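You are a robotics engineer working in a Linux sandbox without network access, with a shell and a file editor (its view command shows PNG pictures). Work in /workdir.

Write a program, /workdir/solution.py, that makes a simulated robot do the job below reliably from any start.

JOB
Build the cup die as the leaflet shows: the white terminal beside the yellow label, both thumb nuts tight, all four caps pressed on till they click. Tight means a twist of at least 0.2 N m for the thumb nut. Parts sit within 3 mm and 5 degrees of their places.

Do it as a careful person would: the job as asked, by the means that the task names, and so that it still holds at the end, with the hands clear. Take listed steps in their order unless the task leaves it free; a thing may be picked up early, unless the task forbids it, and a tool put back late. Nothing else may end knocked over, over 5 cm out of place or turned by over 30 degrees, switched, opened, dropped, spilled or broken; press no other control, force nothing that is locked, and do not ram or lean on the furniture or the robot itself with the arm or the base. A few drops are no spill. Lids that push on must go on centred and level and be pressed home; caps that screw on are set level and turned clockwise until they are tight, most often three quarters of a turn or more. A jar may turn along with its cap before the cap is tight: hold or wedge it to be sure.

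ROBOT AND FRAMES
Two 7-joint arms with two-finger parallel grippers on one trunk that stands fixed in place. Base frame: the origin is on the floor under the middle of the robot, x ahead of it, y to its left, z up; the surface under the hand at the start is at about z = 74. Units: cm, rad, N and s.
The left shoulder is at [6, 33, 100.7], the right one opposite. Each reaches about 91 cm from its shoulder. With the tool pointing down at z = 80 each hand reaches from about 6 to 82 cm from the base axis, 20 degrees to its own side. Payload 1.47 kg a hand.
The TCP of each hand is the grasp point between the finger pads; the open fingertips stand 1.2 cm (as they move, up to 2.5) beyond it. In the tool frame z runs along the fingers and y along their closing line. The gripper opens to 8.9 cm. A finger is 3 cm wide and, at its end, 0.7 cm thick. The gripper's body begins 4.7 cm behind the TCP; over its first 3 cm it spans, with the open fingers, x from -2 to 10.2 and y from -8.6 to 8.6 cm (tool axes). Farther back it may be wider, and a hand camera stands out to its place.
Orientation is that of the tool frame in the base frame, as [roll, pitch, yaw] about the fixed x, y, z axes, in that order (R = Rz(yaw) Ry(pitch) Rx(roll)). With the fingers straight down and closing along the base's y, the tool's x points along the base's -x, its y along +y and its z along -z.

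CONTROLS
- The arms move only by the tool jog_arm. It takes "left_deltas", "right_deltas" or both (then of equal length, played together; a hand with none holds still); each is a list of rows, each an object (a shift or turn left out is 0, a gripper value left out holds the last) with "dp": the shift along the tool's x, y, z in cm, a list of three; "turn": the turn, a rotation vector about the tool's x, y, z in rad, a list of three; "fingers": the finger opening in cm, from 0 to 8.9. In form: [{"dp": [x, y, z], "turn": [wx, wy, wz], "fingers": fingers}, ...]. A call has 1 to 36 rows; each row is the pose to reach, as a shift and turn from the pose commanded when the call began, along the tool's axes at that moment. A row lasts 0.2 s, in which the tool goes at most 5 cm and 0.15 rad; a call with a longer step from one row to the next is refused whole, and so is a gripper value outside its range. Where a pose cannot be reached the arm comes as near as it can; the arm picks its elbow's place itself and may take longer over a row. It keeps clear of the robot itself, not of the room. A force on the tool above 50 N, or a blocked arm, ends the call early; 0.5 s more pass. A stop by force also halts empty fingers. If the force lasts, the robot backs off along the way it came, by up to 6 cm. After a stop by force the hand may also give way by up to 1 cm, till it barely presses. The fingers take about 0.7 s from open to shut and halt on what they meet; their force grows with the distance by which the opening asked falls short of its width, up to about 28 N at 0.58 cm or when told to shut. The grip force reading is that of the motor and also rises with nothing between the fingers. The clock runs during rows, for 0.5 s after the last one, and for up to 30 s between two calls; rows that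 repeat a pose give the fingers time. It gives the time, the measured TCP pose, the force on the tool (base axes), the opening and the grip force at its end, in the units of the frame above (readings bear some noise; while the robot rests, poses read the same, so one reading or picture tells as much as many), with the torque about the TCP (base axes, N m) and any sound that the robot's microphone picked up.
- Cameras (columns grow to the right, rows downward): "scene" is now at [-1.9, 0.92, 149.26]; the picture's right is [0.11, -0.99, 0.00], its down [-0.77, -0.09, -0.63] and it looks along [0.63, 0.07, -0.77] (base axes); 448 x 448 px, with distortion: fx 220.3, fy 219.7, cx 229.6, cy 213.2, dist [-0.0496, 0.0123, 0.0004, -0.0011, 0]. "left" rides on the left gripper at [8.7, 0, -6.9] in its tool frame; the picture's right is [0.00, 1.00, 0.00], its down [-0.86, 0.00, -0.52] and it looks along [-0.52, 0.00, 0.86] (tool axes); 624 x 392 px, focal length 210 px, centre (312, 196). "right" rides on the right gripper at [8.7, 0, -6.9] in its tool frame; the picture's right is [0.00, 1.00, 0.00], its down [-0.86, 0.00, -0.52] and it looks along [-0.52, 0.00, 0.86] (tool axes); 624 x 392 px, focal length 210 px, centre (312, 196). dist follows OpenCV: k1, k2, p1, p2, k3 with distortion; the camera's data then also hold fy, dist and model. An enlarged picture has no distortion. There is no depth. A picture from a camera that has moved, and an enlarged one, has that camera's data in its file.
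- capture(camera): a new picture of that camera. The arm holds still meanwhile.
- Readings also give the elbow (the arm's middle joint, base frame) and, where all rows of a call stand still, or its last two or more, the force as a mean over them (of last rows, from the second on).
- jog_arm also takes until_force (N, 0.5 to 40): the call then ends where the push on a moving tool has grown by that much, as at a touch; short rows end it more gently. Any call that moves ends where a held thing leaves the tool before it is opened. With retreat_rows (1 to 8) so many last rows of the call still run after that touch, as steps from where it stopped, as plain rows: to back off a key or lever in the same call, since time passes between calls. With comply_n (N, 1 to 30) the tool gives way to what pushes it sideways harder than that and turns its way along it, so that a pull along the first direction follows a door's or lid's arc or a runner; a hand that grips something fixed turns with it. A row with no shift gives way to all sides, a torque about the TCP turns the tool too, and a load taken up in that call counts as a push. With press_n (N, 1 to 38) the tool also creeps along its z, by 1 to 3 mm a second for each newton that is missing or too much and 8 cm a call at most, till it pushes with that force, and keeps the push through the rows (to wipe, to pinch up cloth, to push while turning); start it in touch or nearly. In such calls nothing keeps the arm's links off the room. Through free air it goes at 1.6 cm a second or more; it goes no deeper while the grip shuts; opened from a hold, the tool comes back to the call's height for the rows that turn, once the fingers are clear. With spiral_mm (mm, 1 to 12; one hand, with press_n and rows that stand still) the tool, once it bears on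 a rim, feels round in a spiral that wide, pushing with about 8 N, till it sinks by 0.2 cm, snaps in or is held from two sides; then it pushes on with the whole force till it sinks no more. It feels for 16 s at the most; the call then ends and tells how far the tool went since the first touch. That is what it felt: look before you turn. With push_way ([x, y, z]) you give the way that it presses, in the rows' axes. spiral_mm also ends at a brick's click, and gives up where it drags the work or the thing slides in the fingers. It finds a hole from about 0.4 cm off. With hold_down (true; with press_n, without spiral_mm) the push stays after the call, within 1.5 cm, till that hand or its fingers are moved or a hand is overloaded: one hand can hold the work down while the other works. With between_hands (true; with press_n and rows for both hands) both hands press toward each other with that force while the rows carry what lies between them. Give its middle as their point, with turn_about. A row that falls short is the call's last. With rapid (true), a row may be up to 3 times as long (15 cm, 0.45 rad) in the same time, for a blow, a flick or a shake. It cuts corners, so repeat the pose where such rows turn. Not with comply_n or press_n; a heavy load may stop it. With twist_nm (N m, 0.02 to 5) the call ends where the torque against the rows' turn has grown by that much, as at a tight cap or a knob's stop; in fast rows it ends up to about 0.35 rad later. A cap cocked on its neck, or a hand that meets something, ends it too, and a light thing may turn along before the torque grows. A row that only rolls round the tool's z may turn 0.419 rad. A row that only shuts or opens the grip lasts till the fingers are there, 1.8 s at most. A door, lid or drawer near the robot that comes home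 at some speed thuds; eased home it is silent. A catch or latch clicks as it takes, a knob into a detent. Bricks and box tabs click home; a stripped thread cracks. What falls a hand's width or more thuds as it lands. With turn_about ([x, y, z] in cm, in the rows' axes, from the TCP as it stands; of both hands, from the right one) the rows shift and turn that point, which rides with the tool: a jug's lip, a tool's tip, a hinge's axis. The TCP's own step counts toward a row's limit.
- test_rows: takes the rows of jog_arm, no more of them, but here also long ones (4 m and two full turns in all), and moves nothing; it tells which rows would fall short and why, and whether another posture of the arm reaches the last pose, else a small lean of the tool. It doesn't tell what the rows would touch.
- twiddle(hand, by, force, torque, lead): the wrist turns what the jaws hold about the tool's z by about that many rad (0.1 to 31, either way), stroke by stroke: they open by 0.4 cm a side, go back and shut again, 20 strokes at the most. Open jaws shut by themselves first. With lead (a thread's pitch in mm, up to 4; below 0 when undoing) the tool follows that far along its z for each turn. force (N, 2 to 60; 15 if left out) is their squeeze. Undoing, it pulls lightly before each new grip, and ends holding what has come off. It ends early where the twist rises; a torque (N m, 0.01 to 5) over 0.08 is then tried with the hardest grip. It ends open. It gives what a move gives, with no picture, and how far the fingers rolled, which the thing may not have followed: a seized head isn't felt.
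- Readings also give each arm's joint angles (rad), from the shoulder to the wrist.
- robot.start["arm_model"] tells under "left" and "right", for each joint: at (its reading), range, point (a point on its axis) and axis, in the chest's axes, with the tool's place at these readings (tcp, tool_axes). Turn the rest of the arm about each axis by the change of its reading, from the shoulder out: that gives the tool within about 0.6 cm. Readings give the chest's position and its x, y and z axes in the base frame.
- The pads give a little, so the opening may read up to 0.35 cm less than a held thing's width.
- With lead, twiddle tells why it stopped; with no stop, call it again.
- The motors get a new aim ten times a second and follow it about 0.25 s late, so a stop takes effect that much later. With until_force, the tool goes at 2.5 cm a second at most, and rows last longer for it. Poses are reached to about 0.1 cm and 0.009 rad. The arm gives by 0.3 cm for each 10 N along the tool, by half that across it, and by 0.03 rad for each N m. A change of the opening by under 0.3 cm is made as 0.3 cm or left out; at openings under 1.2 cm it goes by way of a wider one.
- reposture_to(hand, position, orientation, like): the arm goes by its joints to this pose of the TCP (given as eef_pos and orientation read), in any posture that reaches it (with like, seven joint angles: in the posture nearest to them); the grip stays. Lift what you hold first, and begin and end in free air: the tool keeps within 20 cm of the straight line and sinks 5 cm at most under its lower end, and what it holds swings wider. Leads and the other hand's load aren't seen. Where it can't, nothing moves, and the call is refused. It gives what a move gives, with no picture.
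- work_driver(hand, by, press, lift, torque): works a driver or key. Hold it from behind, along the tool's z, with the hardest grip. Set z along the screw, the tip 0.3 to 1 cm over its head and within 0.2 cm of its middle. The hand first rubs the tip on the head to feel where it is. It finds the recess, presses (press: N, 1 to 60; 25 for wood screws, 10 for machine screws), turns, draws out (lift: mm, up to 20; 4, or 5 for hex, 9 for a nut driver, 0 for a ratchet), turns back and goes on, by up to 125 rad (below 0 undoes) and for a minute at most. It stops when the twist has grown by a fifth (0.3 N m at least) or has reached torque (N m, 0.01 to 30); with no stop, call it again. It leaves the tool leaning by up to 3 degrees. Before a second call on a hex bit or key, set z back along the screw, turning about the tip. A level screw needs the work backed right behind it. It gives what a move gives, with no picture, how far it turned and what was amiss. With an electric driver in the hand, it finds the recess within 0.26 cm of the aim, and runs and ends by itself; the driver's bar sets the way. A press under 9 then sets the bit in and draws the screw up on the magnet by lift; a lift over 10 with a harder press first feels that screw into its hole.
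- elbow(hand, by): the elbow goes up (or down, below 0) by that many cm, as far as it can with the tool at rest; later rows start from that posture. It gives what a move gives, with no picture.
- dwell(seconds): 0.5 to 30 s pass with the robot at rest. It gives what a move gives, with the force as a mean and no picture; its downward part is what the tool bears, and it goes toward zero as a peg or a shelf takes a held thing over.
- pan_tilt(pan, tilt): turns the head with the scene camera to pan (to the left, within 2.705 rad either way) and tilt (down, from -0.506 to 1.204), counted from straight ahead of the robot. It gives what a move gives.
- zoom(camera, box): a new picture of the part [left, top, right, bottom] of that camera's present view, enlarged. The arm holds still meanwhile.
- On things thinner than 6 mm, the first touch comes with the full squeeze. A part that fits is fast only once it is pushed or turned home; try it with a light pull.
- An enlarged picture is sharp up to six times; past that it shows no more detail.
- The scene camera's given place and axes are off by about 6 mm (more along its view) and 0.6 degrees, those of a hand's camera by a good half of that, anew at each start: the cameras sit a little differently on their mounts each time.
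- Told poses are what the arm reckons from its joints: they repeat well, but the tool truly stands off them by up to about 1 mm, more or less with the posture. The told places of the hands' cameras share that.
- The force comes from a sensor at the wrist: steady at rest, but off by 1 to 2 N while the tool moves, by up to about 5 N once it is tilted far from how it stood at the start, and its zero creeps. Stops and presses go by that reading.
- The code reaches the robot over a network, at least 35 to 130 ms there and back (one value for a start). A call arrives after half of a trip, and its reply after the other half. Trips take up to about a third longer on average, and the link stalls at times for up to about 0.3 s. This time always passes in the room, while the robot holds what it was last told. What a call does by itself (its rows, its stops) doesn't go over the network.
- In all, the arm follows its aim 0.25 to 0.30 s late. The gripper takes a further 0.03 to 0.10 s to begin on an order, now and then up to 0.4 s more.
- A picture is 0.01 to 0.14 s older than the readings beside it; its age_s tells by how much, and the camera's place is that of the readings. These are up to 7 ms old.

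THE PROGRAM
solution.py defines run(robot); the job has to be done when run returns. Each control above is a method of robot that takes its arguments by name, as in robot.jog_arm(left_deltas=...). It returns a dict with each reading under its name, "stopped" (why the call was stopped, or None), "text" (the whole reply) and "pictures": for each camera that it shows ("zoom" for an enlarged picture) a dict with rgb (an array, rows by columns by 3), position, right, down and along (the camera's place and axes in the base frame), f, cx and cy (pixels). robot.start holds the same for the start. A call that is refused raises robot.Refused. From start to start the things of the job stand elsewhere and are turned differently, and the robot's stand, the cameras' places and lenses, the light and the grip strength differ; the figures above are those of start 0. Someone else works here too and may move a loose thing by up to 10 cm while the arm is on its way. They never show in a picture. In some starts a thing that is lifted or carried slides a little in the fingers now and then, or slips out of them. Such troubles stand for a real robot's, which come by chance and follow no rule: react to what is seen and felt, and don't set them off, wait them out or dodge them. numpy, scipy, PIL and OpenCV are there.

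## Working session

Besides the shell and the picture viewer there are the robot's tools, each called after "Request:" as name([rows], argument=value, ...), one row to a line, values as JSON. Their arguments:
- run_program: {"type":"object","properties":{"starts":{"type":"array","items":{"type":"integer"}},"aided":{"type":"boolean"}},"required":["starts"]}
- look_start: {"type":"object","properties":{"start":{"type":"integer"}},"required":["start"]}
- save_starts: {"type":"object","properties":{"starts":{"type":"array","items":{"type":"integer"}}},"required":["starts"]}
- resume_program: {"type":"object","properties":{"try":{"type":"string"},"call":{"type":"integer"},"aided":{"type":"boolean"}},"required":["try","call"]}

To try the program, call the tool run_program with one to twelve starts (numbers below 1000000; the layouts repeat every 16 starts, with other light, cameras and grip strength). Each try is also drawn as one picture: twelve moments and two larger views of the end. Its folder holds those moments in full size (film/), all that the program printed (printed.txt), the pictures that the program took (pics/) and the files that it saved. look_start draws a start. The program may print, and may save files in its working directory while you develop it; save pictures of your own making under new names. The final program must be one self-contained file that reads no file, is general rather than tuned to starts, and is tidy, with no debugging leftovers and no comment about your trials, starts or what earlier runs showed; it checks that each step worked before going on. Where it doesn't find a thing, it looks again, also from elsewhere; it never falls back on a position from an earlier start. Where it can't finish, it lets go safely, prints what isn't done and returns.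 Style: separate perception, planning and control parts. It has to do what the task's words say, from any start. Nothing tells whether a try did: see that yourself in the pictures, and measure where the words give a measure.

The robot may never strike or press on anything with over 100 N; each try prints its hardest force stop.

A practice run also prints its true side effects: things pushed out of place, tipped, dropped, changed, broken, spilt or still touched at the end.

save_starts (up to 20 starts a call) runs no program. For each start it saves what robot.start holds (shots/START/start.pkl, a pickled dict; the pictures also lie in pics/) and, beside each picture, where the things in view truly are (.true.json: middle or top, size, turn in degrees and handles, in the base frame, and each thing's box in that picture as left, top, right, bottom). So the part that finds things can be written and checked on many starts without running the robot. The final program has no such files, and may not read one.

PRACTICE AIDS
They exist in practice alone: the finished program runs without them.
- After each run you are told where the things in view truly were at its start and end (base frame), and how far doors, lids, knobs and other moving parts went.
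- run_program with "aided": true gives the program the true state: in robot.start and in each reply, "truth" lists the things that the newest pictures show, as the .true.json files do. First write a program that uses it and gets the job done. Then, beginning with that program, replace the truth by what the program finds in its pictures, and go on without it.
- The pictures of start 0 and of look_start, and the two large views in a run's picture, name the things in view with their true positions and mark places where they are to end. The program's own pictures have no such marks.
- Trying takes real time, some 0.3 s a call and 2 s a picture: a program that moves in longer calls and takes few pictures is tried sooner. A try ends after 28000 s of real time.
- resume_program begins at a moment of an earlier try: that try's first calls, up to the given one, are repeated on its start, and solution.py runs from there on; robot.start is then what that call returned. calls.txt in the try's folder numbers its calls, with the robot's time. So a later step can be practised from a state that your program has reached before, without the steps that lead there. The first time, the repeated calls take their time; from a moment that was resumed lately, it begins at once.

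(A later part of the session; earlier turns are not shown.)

```bash
cd /workdir && cat src/f_kin.py src/h_hand.py
```

```text
# ======================================================================================
# Planning
# ======================================================================================


class Arm:
    """Kinematics of one arm, solved with the elbow straight up."""

    FREE = [0, 1, 3, 4, 5, 6]

    def __init__(self, model, chest):
        self.rest = np.array(model["at"])
        self.limits = np.array(model["range"])
        self.points = apply(chest, model["point"])
        self.axes = unit(rotate(chest, model["axis"]))
        self.tool = chest @ pose_from_axes(model["tcp"], model["tool_axes"])
        self.shoulder = self.points[1]
        self.sense = np.sign(self.axes[0][2])

    def forward(self, joints):
        """Tool pose, joint places and joint axes for each row of joint angles."""
        frame = np.broadcast_to(np.eye(4), (len(joints), 4, 4))
        points, axes = [], []
        for point, axis, angle in zip(self.points, self.axes, (joints - self.rest).T):
            points.append(place(frame, point))
            axes.append(frame[:, :3, :3] @ axis)
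            frame = frame @ (pose(point) @ spin(axis, angle) @ pose(-point))
        return frame @ self.tool, np.stack(points, 1), np.stack(axes, 1)

    def solve(self, tools):
        """Joint angles, whether they reach each tool pose within the limits, and the joints' places."""
        tools = tools.reshape(-1, 4, 4)
        wrist = origin(tools) - 22 * tools[:, :3, 2] - self.shoulder
        azimuth = np.arctan2(wrist[:, 1], wrist[:, 0])
        joints = np.tile([0, 0.3, 0, 1.7, 0, 1.1, 0.0], (len(tools), 1))
        joints[:, 0] = self.sense * azimuth
        joints[:, 6] = self.sense * wrap(azimuth + np.pi - lean_and_heading(tools)[1])
        for _ in range(16):
            now, points, axes = self.forward(joints)
            error = np.c_[(origin(tools) - origin(now)) / 30, turn_of(tools @ inverse(now))]
            effect = np.concatenate([np.cross(axes, origin(now)[:, None] - points) / 30, axes], -1)[:, self.FREE]
            step = np.linalg.solve(effect @ np.swapaxes(effect, 1, 2) + 1e-3 * np.eye(6), effect @ error[..., None])
            joints[:, self.FREE] += step[..., 0] / np.maximum(1, np.abs(step).max(1) / 0.4)
            joints[:, 3] = np.maximum(joints[:, 3], 0.55)
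        joints[:, 6] = wrap(joints[:, 6])
        return joints, norm(error) < 2e-3, points

    def strain(self, tools, relief=None):
        """How awkward each tool pose is for the arm; infinite where it is out of reach, or where the wrist would
        stand straight, or come near the other arm's stand or the things on the table."""
        joints, reached, places = self.solve(tools)
        _, _, _, elbow, swivel, bend, roll = joints.T
        wrist, roll = places[:, 5], np.abs(roll)
        reached &= (elbow < 2.75) & (np.abs(swivel) < 2.0) & (bend > 0.2) & (roll < 2.75)
        reached &= (norm((wrist - self.shoulder * (1, -1, 1))[:, :2]) > 28) & (norm(wrist[:, :2]) > 20)
        if relief:
            reached &= wrist[:, 2] > relief.under(wrist, 5) + 10
        excess = [2 * (0.85 - elbow), 2 * (elbow - 2.5), 2 * (0.5 - bend), 1.5 * (roll - 2.2)]
        return np.where(reached, np.maximum(excess, 0).sum(0) + 0.05 * roll, np.inf)
# ======================================================================================
# Control
# ======================================================================================


class Mishap(Exception):
    """Something went wrong that a new attempt may mend."""


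class Hand:
    """One arm with its gripper and camera."""

    GIVE = 0.05     # cm by which the arm yields to an upward push of 1 N
    SLANT = 0.35    # and the share of that by which it yields outward

    def __init__(self, robot, side):
        start = robot.start
        self.robot, self.side, self.reply = robot, side, start
        self.arm = Arm(start["arm_model"][side], pose_from_axes(start["chest position"], start["chest axes"]))
        self.lens = Lens()
        self.first_view = View(start["pictures"][side], self.lens, self.width)
        self.bias = np.zeros(3)         # from the told TCP to that which goes with the camera's told place
        self.tool = self.reckoned()     # the pose that was last commanded
        self.held = self.hold = None    # the thing in the fingers, and its pose in the tool's frame
        self.clicked = False            # whether a click was heard since this was last reset
        self.parked = False

    def call(self, control, **arguments):
        try:
            return getattr(self.robot, control)(**arguments)
        except self.robot.Refused as refusal:
            raise Mishap(f"the robot refused a call ({refusal})") from refusal

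    def read(self, name):
        return self.reply[f"{self.side}_{name}"]

    @property
    def width(self):
        return float(np.clip(self.read("gripper_width"), 0, 8.9))

    @property
    def joints(self):
        return self.read("joint angles")

    @property
    def wrench(self):
        return np.r_[self.read("force"), self.read("moment")]

    @property
    def down(self):
        """The way down, in the tool's axes."""
        return (-self.tool[2, :3]).tolist()

    @property
    def loaded(self):
        """Whether the fingers still stand as far apart as the held thing is wide."""
        return self.held is not None and abs(self.width - self.held.kind.width + 0.1) < 0.35

    @property
    def twisted(self):
        """Whether the wrist has flipped over from the posture that the plans count on."""
        return np.any(np.abs(wrap(self.joints - self.arm.solve(self.tool)[0][0]))[4:6] > (1.9, 1.0))

    def reckoned(self):
        return pose(self.read("eef_pos") + self.bias, Rotation.from_euler("xyz", self.read("orientation")).as_rotvec())

    def resync(self):
        """Takes the pose at which the tool has stopped as the commanded one."""
        now = self.reckoned()
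        self.tool = now if norm(turn_of(now @ inverse(self.tool))) > 0.015 else pose(origin(now), turn_of(self.tool))

    def follow(self, path, fingers=None, **options):
        """Moves through the poses, one a row, and sets the fingers in the last rows; gives whether it got there."""
        chunks = np.array_split(path, (len(path) + 35) // 36)
        for chunk in chunks:
            steps = inverse(self.tool) @ chunk
            rows = [{"dp": shift.tolist(), "turn": turn.tolist()} for shift, turn in zip(origin(steps), turn_of(steps))]
            if fingers is not None and chunk is chunks[-1]:
                rows[-7:] = [dict(row, fingers=float(fingers)) for row in rows[-7:]]
            self.reply = self.call("jog_arm", **{f"{self.side}_deltas": rows}, **options)
            self.clicked |= any(sound in str(self.reply.get("heard")) for sound in ("snap", "click"))
            self.tool = chunk[-1]
            if self.reply["stopped"]:
                self.resync()
                return False
        return True

    def move(self, path, fingers=None):
        """Moves through free air and comes to rest."""
        goal, self.parked = path[-1], False
        for _ in range(2):
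            if not self.follow(np.r_[path, [goal]], fingers):
                break
            miss = inverse(goal) @ self.reckoned()
            if norm(origin(miss)) < 0.3 and norm(turn_of(miss)) < 0.03:
                return
            self.resync()
            path = straight(self.tool, goal, 1.5)
        raise Mishap(f"the {self.side} hand didn't get to its goal ({self.reply['stopped'] or 'it fell short'})")

    def shift(self, goal, stride=1.5):
        self.move(straight(self.tool, goal, stride))

    def feel(self, goal, force, stride=0.3):
        """Moves slowly toward a pose till the push has grown by `force`; gives how far short it stopped."""
        self.follow(straight(self.tool, goal, stride), until_force=force)
        self.resync()
        return float(norm(origin(goal) - origin(self.tool)))

    def grip(self, opening):
        self.follow(self.tool[None], opening)

    def push(self, force, travel):
        """Pushes straight down, keeping side forces off, till the push or the way is that great or something
        clicks; then takes the push off."""
        idle, start = self.wrench[:3], origin(self.reckoned())[2]
        slant = self.SLANT * unit((self.arm.shoulder - origin(self.tool)) * (1, 1, 0))
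        for _ in range(16):
            load, left = self.wrench[:3] - idle, origin(self.reckoned())[2] - start + travel
            if self.clicked or load[2] > force or left < 0.05:
                break
            down = np.clip(min((force + 1 - load[2]) * self.GIVE, left), 0.15, 0.45)
            shift = down * (slant * (load[2] > 2) - Z) + 0.03 * load * (1, 1, 0)
            if not self.follow(straight(self.tool, pose(shift) @ self.tool, 0.2)):
                break
        self.follow(straight(self.tool, pose(origin(self.reckoned()), turn_of(self.tool)), 0.5))

    def spiral(self, force, millimetres):
        """Feels round for a hole under the held thing, then pushes it in."""
        self.follow(np.repeat(self.tool[None], 10, 0), press_n=force, spiral_mm=millimetres, push_way=self.down)
        self.resync()

    def reposture(self, goal):
        """Goes by the joints to a pose in free air, with the elbow straight up."""
        angles = Rotation.from_matrix(goal[:3, :3]).as_euler("xyz")
        self.reply = self.call("reposture_to", hand=self.side, position=origin(goal).tolist(),
                               orientation=angles.tolist(), like=self.arm.solve(goal)[0][0].tolist())
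        self.tool = goal
        self.resync()

    def twiddle(self, angle, **options):
        """Turns what is between the fingers; gives whether it withstood the torque asked for."""
        self.reply = self.call("twiddle", hand=self.side, by=angle, **options)
        self.resync()
        return "torque asked" in str(self.reply["stopped"])

    def picture(self, point, span):
        """An enlarged picture, `span` cm wide around a point."""
        plain = self.first_view
        seen = place(inverse(self.tool @ CAMERA_MOUNT @ self.lens.error), point)
        scale = plain.focal / max(seen[2], 1)
        half = plain.size / 2 * np.clip(span * scale / plain.size[0], 1 / 6, 1)
        middle = np.clip(plain.middle + scale * seen[:2], half, plain.size - half)
        reply = self.call("zoom", camera=self.side, box=np.r_[middle - half, middle + half].tolist())
        view = View(reply["pictures"]["zoom"], self.lens, self.width)
        self.tool, self.bias = view.tool, origin(view.tool) - self.read("eef_pos")
        if self.held:
            self.held.pose = self.tool @ self.hold
        return view

    def picture_held(self):
        shape = self.held.kind.shape
        return self.picture(place(self.tool @ self.hold, shape.centre), 5 + 5 * shape.radius)

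    def reset_lens(self, table):
        """Forgets the camera's calibration, and takes its colour cast from the grey table in front of the robot."""
        view, self.lens.error = self.first_view, pose()
        pixels = view.project(grid(np.arange(26, 46), np.arange(-40, 41), [table]))[0]
        grey = np.median(view.rgb[view.lookup(pixels[view.holds(pixels)])], 0)
        self.lens.grey = grey / grey[1]
```

```bash
cd /workdir && sed -n 1,260p src/i_job.py
```

```text
class Arms:
    """Both arms. One of them works at a time, while the other waits at its own side."""

    OPEN = 8.9

    def __init__(self, robot):
        self.world = World()
        self.hands = [Hand(robot, side) for side in ("left", "right")]

    def nearest_hand(self, point):
        """The hand that is over a point, else the one that gets there more easily."""
        def cost(hand):
            if not hand.parked and norm((origin(hand.tool) - point)[:2]) < 10:
                return 0
            return norm((hand.arm.shoulder - point)[:2]) + 10 * hand.parked

        return min(self.hands, key=cost)

    def park(self, hand):
        """Takes a hand up and out to its own side."""
        if hand.parked:
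            return
        side, height = np.sign(hand.arm.shoulder[1]), self.world.table + 30
        if origin(hand.tool)[2] < height - 6 and hand.twisted:
            hand.feel(raised(hand.tool, 10), 15, 0.5)
            hand.follow(plan_rise(hand, height - 4))
        elif origin(hand.tool)[2] < height - 6:
            heading = lean_and_heading(hand.tool)[1]
            reach = origin(hand.tool) - hand.arm.shoulder
            spot = hand.arm.shoulder + reach * min(1, 55 / norm(reach[:2]))
            hand.move(plan_route(hand, self.world, tool_pose((*spot[:2], height - 4), heading), 9, 4.5))
        goal = tool_pose((30, 52 * side, height), -140 * DEG * side)
        try:
            hand.reposture(goal)
        except Mishap:
            hand.move(plan_route(hand, self.world, goal, 9, 4.5))
            hand.reposture(goal)
        hand.parked = True

    def travel(self, hand, goal, fingers=None, low=False):
        """Takes a hand to a pose, with the other one out of its way. A load is carried low and slowly."""
        for other in sorted(self.hands, key=lambda other: other is hand):
            if other is not hand or hand.twisted:
                self.park(other)
        clearance, stride = (1.7, 2.2) if hand.held or (low and not hand.parked) else (9, 4.5)
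        hand.move(plan_route(hand, self.world, goal, clearance, stride), fingers)

    def look(self, hand, point, distance, span, heading=np.pi, tilt=20 * DEG):
        tool = plan_view(hand, self.world, point, distance, heading, tilt)
        if tool is None:
            raise Mishap("there is no place to look from")
        self.travel(hand, tool, None if hand.held else self.OPEN)
        return hand.picture(point, span)


class Scout(Arms):
    """Takes the cameras where they are needed, and keeps what is known of the table up to date."""

    # Looks that cover half of the table (x, |y|, tilt), and looks all round a place (turn, tilt, distance).
    TILES = [(27, 14, 15), (39, 14, 15), (58, 14, 20), (76, 14, 38), (76, 40, 38), (58, 40, 20), (36, 40, 15)]
    ROUND = [(-125, -5, 31), (-65, 30, 28), (0, 10, 32), (65, 35, 25), (125, -5, 31)]

    def __init__(self, robot):
        super().__init__(robot)
        self.sweeps = 0

    def tour(self, looks):
        """The pictures of as many of the looks as the hands can get to."""
        views = []
        for look in looks:
            try:
                views.append(self.look(*look))
            except Mishap as mishap:
                print(f"looking: {mishap}")
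        if len(views) < len(looks) / 2:
            raise Mishap("the cameras can't be brought to see enough")
        return views

    def sweep(self):
        """Pictures of the whole table, each time from another side."""
        heading, self.sweeps = np.pi + 0.7 * np.sin(2 * self.sweeps), self.sweeps + 1
        return self.tour([(hand, np.array([x, y * np.sign(hand.arm.shoulder[1]), self.world.table + 1]), 38, 42,
                           heading, tilt * DEG) for hand in self.hands for x, y, tilt in self.TILES])

    def look_round(self, hand, point, span):
        """Pictures of a place from all sides."""
        toward, side = np.arctan2(*(hand.arm.shoulder - point)[1::-1]), np.sign(hand.arm.shoulder[1])
        return self.tour([(hand, point, distance + 0.3 * (span - 38), span, toward + side * turn * DEG, tilt * DEG)
                          for turn, tilt, distance in self.ROUND])

    def calibrate_camera(self, hand):
        base = self.world.base
        views = self.look_round(hand, base.centre, 38)
        calibrate(hand.lens, base, views, 0.9)
        if calibrate(hand.lens, base, views, 0.15) < 0.6:
            raise Mishap("the pictures of the die base don't agree")

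    def survey(self):
        """Finds the die base, calibrates both cameras on it, and finds the parts."""
        self.world = world = World()
        for hand in self.hands:
            hand.reset_lens(world.table)
        views = self.sweep()
        for view in sorted(views, key=lambda view: norm(origin(view.frame)[:2] - (65, 0))):
            world.base = world.base or world.search(BASE, [view])
        if world.base is None:
            raise Mishap("the die base wasn't found")
        world.base.pose = pose(origin(world.base.pose), turn_of(world.base.pose)[2] * Z)
        for hand in reversed(self.hands):
            self.calibrate_camera(hand)
        if not world.search_furniture(views):
            raise Mishap("the tray or the leaflet wasn't found")
        for kind in world.missing():
            world.search(kind, views, tumbled=kind is SPRING)
        views.clear()
        if world.missing():
            self.restock(self.sweep())

    def scrutinise(self, thing):
        """Looks closely at a part from all sides, to tell how it lies; gives whether it is there at all."""
        world, kind, middle = self.world, thing.kind, thing.centre
        views = self.look_round(self.nearest_hand(middle), middle, 8 + 3.5 * kind.shape.radius)
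        world.things.remove(thing)
        found = world.search(kind, views, middle, tumbled=True, hints=[thing.pose], least=world.LIKELY)
        if found:
            found.vetted = edge_share(kind.shape, found.pose[None], views, 0.07, world.screens(found))[0] > world.PROVEN
            if not found.vetted:
                world.things.remove(found)
        return bool(found and found.vetted)

    def restock(self, views, middle=None, step=None):
        """Looks for the parts that aren't accounted for, lying in any way; gives whether all of them are now."""
        world = self.world
        world.review(views)
        world.phantoms.clear()
        for kind in world.missing():
            hints = [world.seat(step)] if step and step.kind is kind else []
            for _ in range(3):
                thing = world.search(kind, views, middle, tumbled=True, hints=hints, least=world.LIKELY)
                if thing is None or self.scrutinise(thing):
                    break
                world.phantoms.append(thing)
        world.phantoms.clear()
        return not world.missing()

    def take_stock(self, point, step=None):
        """Brings what is known up to date: around a point, and all over the table if a part is still missing."""
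        point = np.r_[np.clip(point[:2], *(World.AREA + [[12], [-6]])), self.world.table + 2]
        if not self.restock(self.look_round(self.nearest_hand(point), point, 58), point, step):
            self.restock(self.sweep())

    def sight_held(self, hand, view):
        hand.held.pose = hand.tool @ hand.hold
        seen = self.world.sight_held(hand.held, view) if hand.loaded else None
        if seen is None:
            raise Mishap(f"the {hand.held.kind.name} isn't in the fingers as it was")
        return seen

    def check_hold(self, hand, view):
        """Follows how the held thing has slid in the fingers; gives by how much."""
        seen = self.sight_held(hand, view)
        before, after = (apply(frame, hand.held.kind.shape.points) for frame in (hand.hold, seen))
        slide = norm(np.cross(after - before, unit(before - origin(CAMERA_MOUNT)))).max()
        if slide > 0.1:
            hand.hold, hand.held.pose = seen, hand.tool @ seen
        return slide

    def sight_part(self, step, slack):
        """Looks for a step's part on the die, from where the hand is, and from the sides unless it is within
        `slack` of home. Gives its pose or None, and its height over its seat."""
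        world, shape, views = self.world, step.kind.shape, []
        middle, span = place(world.seat(step), shape.centre), 8 + 5 * shape.radius
        hand = self.nearest_hand(middle)
        for turn in (0, 1, -1):
            if not turn and norm((origin(hand.tool) - middle)[:2]) < 3 + shape.radius:
                top = origin(world.seat(step))[2] + max(step.depth, shape.high[2])
                rise = top + 2 - place(hand.tool, fingertip(hand.width) * Z)[2]
                hand.shift(raised(hand.tool, max(rise, 0)))
                views.append(hand.picture(middle, span))
            else:
                views.append(self.look(hand, middle, 20 + shape.radius, span, np.pi + turn, 10 * DEG))
            world.sight_die(views, without=step.part)
            frame = world.sight_part(step, views)
            gap = np.inf if frame is None else origin(frame)[2] - origin(world.seat(step))[2]
            if gap < slack:
                break
        return frame, gap

    def inspect(self, step, slack):
        """Checks that a step's part is on the die, within `slack` of home; else takes note of where it is."""
        world, part = self.world, step.part
        frame, gap = self.sight_part(step, slack)
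        if gap < slack:
            part.pose = raised(world.seat(step), gap * (gap > HOME))
            return frame
        step.part, part.loose = None, True
        if frame is None:
            world.things.remove(part)
        else:
            part.pose = frame
        raise Mishap("it isn't home")


class Job(Scout):
    """The whole job: a survey, then the leaflet's steps one by one, each of them checked."""

    ATTEMPTS = 12

    def __init__(self, robot):
        super().__init__(robot)
        self.steps = leaflet()
        self.focus = None       # where a part was last handled

    # ---- taking parts ----

    def approach(self, pick):
        """Brings the open fingers just over a thing, looking at it on the way. Gives the pose at which they will
        grasp it, or None if it doesn't lie quite as it was thought to."""
        hand, thing = pick.hand, pick.thing
        kind, believed, grasp = thing.kind, thing.pose, inverse(thing.pose) @ pick.tool
        way = unit(Z - pick.tool[2, 1] * pick.tool[:3, 1])      # upward between the fingers
        top = np.max((apply(thing.pose, kind.shape.points) - place(pick.tool, fingertip(kind.width) * Z)) @ way)
        for height, opening in ((top + 4, self.OPEN), (top + 0.5, pick.opening)):
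            above = pose(height * way) @ thing.pose @ grasp
            if opening == self.OPEN:
                self.travel(hand, above, opening)
            else:
                hand.move(straight(hand.tool, above, 1.5), opening)
            view = hand.picture(thing.centre, 4 + 3.5 * kind.shape.radius)
            if self.world.refine(thing, [view]) < (0.5 if thing.vetted else 0.8):
                thing.pose = believed
                if not self.scrutinise(thing):
                    raise Mishap(f"the {kind.name} isn't where it was")
                return None
            if norm(thing.centre - place(believed, kind.shape.centre)) > 0.7:
                return None
        hand.shift(pose((top + 0.4) * way) @ thing.pose @ grasp)
        return thing.pose @ grasp

    def choose(self, step):
        """The plan for taking a part for this step, or else for taking a thing that lies in its way."""
        kind, world, seat = step.kind, self.world, self.world.seat(step)
        if not world.loose(kind):
            raise Mishap(f"no {kind.name} was found")
        thing = min(world.loose(kind), key=lambda thing: norm(thing.centre - origin(seat)))
        pick = plan_pick(self.hands, world, thing, seat, step.depth + 2.5)
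        pick = pick or plan_clearing(self.hands, world, thing, seat)
        self.focus = thing.centre
        if pick is None or len(world.misses) > 3:
            world.misses.clear()
            self.drag(thing)
            raise Mishap(f"the {kind.name} lay where it couldn't be grasped")
        return pick

    def take(self, pick):
        """Takes hold of a thing; gives False if a new plan is needed for that."""
        hand, thing, kind, world = pick.hand, pick.thing, pick.thing.kind, self.world
        world.misses.append(pick.tool)
        tool = self.approach(pick)
        if tool is None:
```

```bash
cd /workdir && sed -n 260,510p src/i_job.py
```

```text
        if tool is None:
            world.misses.pop()
            return False
        if hand.feel(tool, 5, 0.5) > 0.4:
            raise Mishap(f"the fingers met something on their way down to the {kind.name}")
        hand.grip(0)
        hand.held, hand.hold = thing, centred(inverse(hand.tool) @ thing.pose, kind)
        if not hand.loaded:
            hand.held = None
            hand.grip(min(max(hand.width, kind.width) + 1.4, self.OPEN))
            raise Mishap(f"the fingers didn't close on the {kind.name}")
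        view = hand.picture_held()
        hand.hold = inverse(hand.tool) @ fit(thing, [view], UNMOVED, world.screens(thing), hand.tool[:3, :3])
        self.sight_held(hand, view)
        world.misses.clear()
        return True

    def reach(self, thing, point, width, height, leans=(0,)):
        """Brings a hand that high over a point of a thing; gives the hand and its pose with the fingertips there."""
        hand, tool = plan_reach(self.hands, self.world.relief(thing), point, width, leans)
        if hand is None:
            raise Mishap(f"the {thing.kind.name} is out of reach")
        room = headroom(self.world.relief(), hand.tool[None], probes(0), 0.5)[0]
        if room < 1:
            hand.shift(raised(hand.tool, 1 - room))
        hand.grip(width and width + 1.2)
        self.travel(hand, raised(tool, height), low=not thing.loose)
        return hand, tool

    def drag(self, thing):
        """Draws a part into the open, with the shut fingertips on top of it. It has to be looked for afterwards."""
        top, shift = plan_drag(self.world, thing)
        point, self.focus = top + 0.04 * thing.kind.width * shift - 0.3 * Z, thing.centre + shift / 2
        try:
            hand, tool = self.reach(thing, point, 0, 2.5, np.array([0, 15, 30]) * DEG)
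        finally:
            self.world.things.remove(thing)
        hand.feel(tool, 3)
        hand.follow(straight(hand.tool, pose(shift) @ hand.tool, 0.3), press_n=5 if thing.kind.round else 12,
                    push_way=hand.down)
        hand.resync()

    def let_go(self, hand):
        thing = hand.held
        thing.pose, thing.vetted, hand.held = hand.tool @ hand.hold, False, None
        self.focus = thing.centre
        hand.grip(thing.kind.width + 0.8)

    def set_down(self, hand, step):
        """Sets the held part down on a free place, from which it can be taken anew."""
        thing, goal = hand.held, plan_rest(self.hands, hand, self.world, self.world.seat(step))
        if goal is None:
            raise Mishap("there is no place to set the part down")
        self.travel(hand, raised(goal @ inverse(hand.hold), 2))
        if not thing.kind.round and abs(goal[2, 2]) < 0.5:      # a plate on its end has to stand true
            self.check_hold(hand, hand.picture_held())
            hand.shift(raised(goal @ inverse(hand.hold), 2))
        room = headroom(self.world.relief(thing), hand.tool[None], probes(hand.width), 0.25)[0]
        hand.feel(raised(hand.tool, -min(room - 0.15, 3.5)), 4)
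        if not hand.loaded:
            raise Mishap(f"the {thing.kind.name} has slipped")
        self.let_go(hand)
        thing.pose = self.world.settled(thing)
        thing.face_up()
        self.world.rests.append(thing.centre)

    def fetch(self, step):
        """Gets a part into a hand, held so that it can go straight to its place."""
        for _ in range(6):
            pick = self.choose(step)
            if self.take(pick):
                if pick.direct:
                    return pick.hand
                self.set_down(pick.hand, step)
        raise Mishap(f"no good hold on the {step.kind.name}")

    # ---- putting parts in ----

    def line_up(self, hand, step):
        """Brings the held part just over its way in; gives the pose at which it will be home."""
        kind, world = step.kind, self.world
        for _ in range(3):
            goal, _ = plan_put(hand, world, world.seat(step) @ symmetries(kind), step.depth + 2.5)
            if goal is None:
                break
            turn = inverse(world.seat(step)) @ goal
            self.travel(hand, plan_hover(hand, step, goal))
            middle = place(hand.tool @ hand.hold, kind.shape.centre)
            view = hand.picture((middle + origin(goal) + step.depth * Z) / 2, 9 + 5 * kind.shape.radius)
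            if self.check_hold(hand, view) > 0.6:
                continue
            if not world.sight_die([view]):
                raise Mishap("the die isn't where it was")
            goal = world.sight_seat(step, view) @ turn
            for _ in range(3):
                hand.shift(goal @ pose((step.depth + 0.4) * Z) @ inverse(hand.hold))
                if self.check_hold(hand, hand.picture_held()) < 0.15:
                    return goal
        raise Mishap(f"the {kind.name} can't be lined up")

    def lower(self, hand, step, goal):
        """Lowers the part by feel, jiggling it past whatever it catches on; gives how far short it ends."""
        kind, idle, gap, stalls = step.kind, hand.wrench, np.inf, 0
        for _ in range(14):
            hand.feel(goal @ pose((step.rest - 0.35) * Z) @ inverse(hand.hold), 3, 0.2 if kind.round else 0.12)
            if not hand.loaded:
                raise Mishap(f"the {kind.name} has slipped")
            before, gap = gap, place(inverse(goal) @ hand.tool, origin(hand.hold))[2]
            print("gap %.2f" % gap, hand.wrench - idle)
            stalls = stalls + 1 if gap > before - 0.1 else 0
            engaged = kind.round and gap < 0.7 * step.depth
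            if gap < step.rest + 0.18 or stalls > 2:
                break
            if engaged and step.fit == "tight":
                hand.push(12, gap)
                break
            give = np.clip((hand.wrench - idle) * (0.05, 0.05, 0, 0, 0, 0.03), -0.1, 0.1)
            goal = moved(goal, origin(hand.tool), give)
            if stalls and engaged:
                hand.push(4 + 6 * stalls, gap - step.rest)
            elif stalls < 2:
                hand.follow(jiggle(goal @ pose(gap * Z), 0.12 * (stalls + 1), kind) @ inverse(hand.hold))
            else:
                hand.spiral(10, 4)
        return gap

    def insert(self, hand, step):
        goal = self.line_up(hand, step)
        hand.clicked = False
        falls_home = step.kind.round and step.fit == "sliding"
        if self.lower(hand, step, goal) > (step.depth / 2 if falls_home else step.slack):
            raise Mishap(f"the {step.kind.name} doesn't go in")
        step.part, step.clicked = hand.held, hand.clicked
        self.let_go(hand)

    def tighten(self, step, frame):
        """Screws a nut down till it has twice withstood well over the twist that counts as tight."""
        kind = step.kind
        hand, tool = self.reach(step.part, place(frame, kind.levels[0] * Z), kind.width, 1.8)
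        if hand.feel(tool, 5) > 0.4:
            raise Mishap("the fingers met something on their way down to the nut")
        firm = 0
        for count in range(8):
            if count < 3 and not firm:
                firm += hand.twiddle(5 * np.pi, lead=10 * PITCH, torque=1.5 * TIGHT)
            else:
                firm += hand.twiddle(2 * np.pi, torque=(1.5 if count < 5 else 1.25) * TIGHT)
            if firm == 2:
                return
        nut, nut.loose, step.part = step.part, True, None
        self.scrutinise(nut)
        raise Mishap("it doesn't get tight")

    def press(self, step, frame):
        """Presses a part home with the shut fingertips: a cap till it clicks, a plug till it is down."""
        top = np.r_[origin(frame)[:2], origin(self.world.seat(step))[2] + step.kind.shape.high[2]]
        hand, tool = self.reach(step.part, top, 0, step.depth + 0.5)
        hand.clicked = False
        for force in (28, 46):
            hand.push(force, hand.feel(raised(tool, -0.5), 3, 0.2))
            gap = origin(hand.reckoned())[2] - origin(tool)[2]
            print("pressed", gap, hand.clicked)
            if hand.clicked or (step.fit == "tight" and gap < 0.15):
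                step.clicked = hand.clicked
                return
        if step.fit == "snapped":
            raise Mishap("it didn't click")

    # ---- the job as a whole ----

    def empty(self, hand):
        """Lowers whatever the fingers shut on till it rests on something, and lets go of it."""
        hand.grip(0)
        if hand.width > 0.5:
            hand.feel(raised(hand.tool, self.world.table - origin(hand.tool)[2]), 4, 0.5)
            hand.grip(min(hand.width + 0.8, self.OPEN))

    def unload(self, step):
        """After a mishap the hand comes up, and what it still holds is set down."""
        for hand in self.hands:
            slipped = hand.held and not hand.loaded
            if not hand.parked:
                hand.resync()
                if slipped:
                    self.empty(hand)
                hand.feel(raised(hand.tool, 1), 15, 0.5)
            if hand.loaded and not slipped:
                self.set_down(hand, step)
            elif hand.held:
                part, hand.held = hand.held, None
                part.pose = hand.tool @ hand.hold
                self.focus = part.centre
                if norm(origin(inverse(self.world.seat(step)) @ part.pose)[:2]) < 1:
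                    step.part, part.loose = part, False
                else:
                    self.world.things.remove(part)

    def recover(self, step):
        self.unload(step)
        self.take_stock(self.focus, step)

    def do(self, step):
        self.focus = origin(self.world.seat(step))
        step.part = step.part or self.world.seated(step)
        if step.part is None:
            self.insert(self.fetch(step), step)
        step.part.loose = False
        frame = self.inspect(step, step.slack)
        if step.fit != "sliding" and not step.clicked:
            (self.tighten if step.fit == "screwed" else self.press)(step, frame)
            self.inspect(step, HOME)
        step.done = True
        self.world.rests.clear()

    def persist(self, name, action, remedy=None):
        """Tries an action again and again; gives whether it worked in the end."""
        for attempt in range(self.ATTEMPTS):
            try:
                if attempt and remedy:
                    remedy()
                action()
                return True
            except Mishap as mishap:
                print(f"{name}: {mishap}")
        return False

    def clear(self):
        """Puts down whatever is still held, and takes both hands away."""
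        for hand in self.hands:
            if hand.held:
                self.empty(hand)
                hand.held.pose, hand.held = hand.tool @ hand.hold, None
            self.park(hand)

    def build(self):
        if self.persist("survey", self.survey):
            for step in self.steps:
                if not self.persist(step.name, lambda: self.do(step), lambda: self.recover(step)):
                    self.persist("letting go", lambda: self.unload(step))
                    break
        self.persist("clearing", self.clear)
        missing = [step.name for step in self.steps if not step.done]
        print("Not done: " + ", ".join(missing) if missing else "The cup die is built.")


def run(robot):
    Job(robot).build()
```

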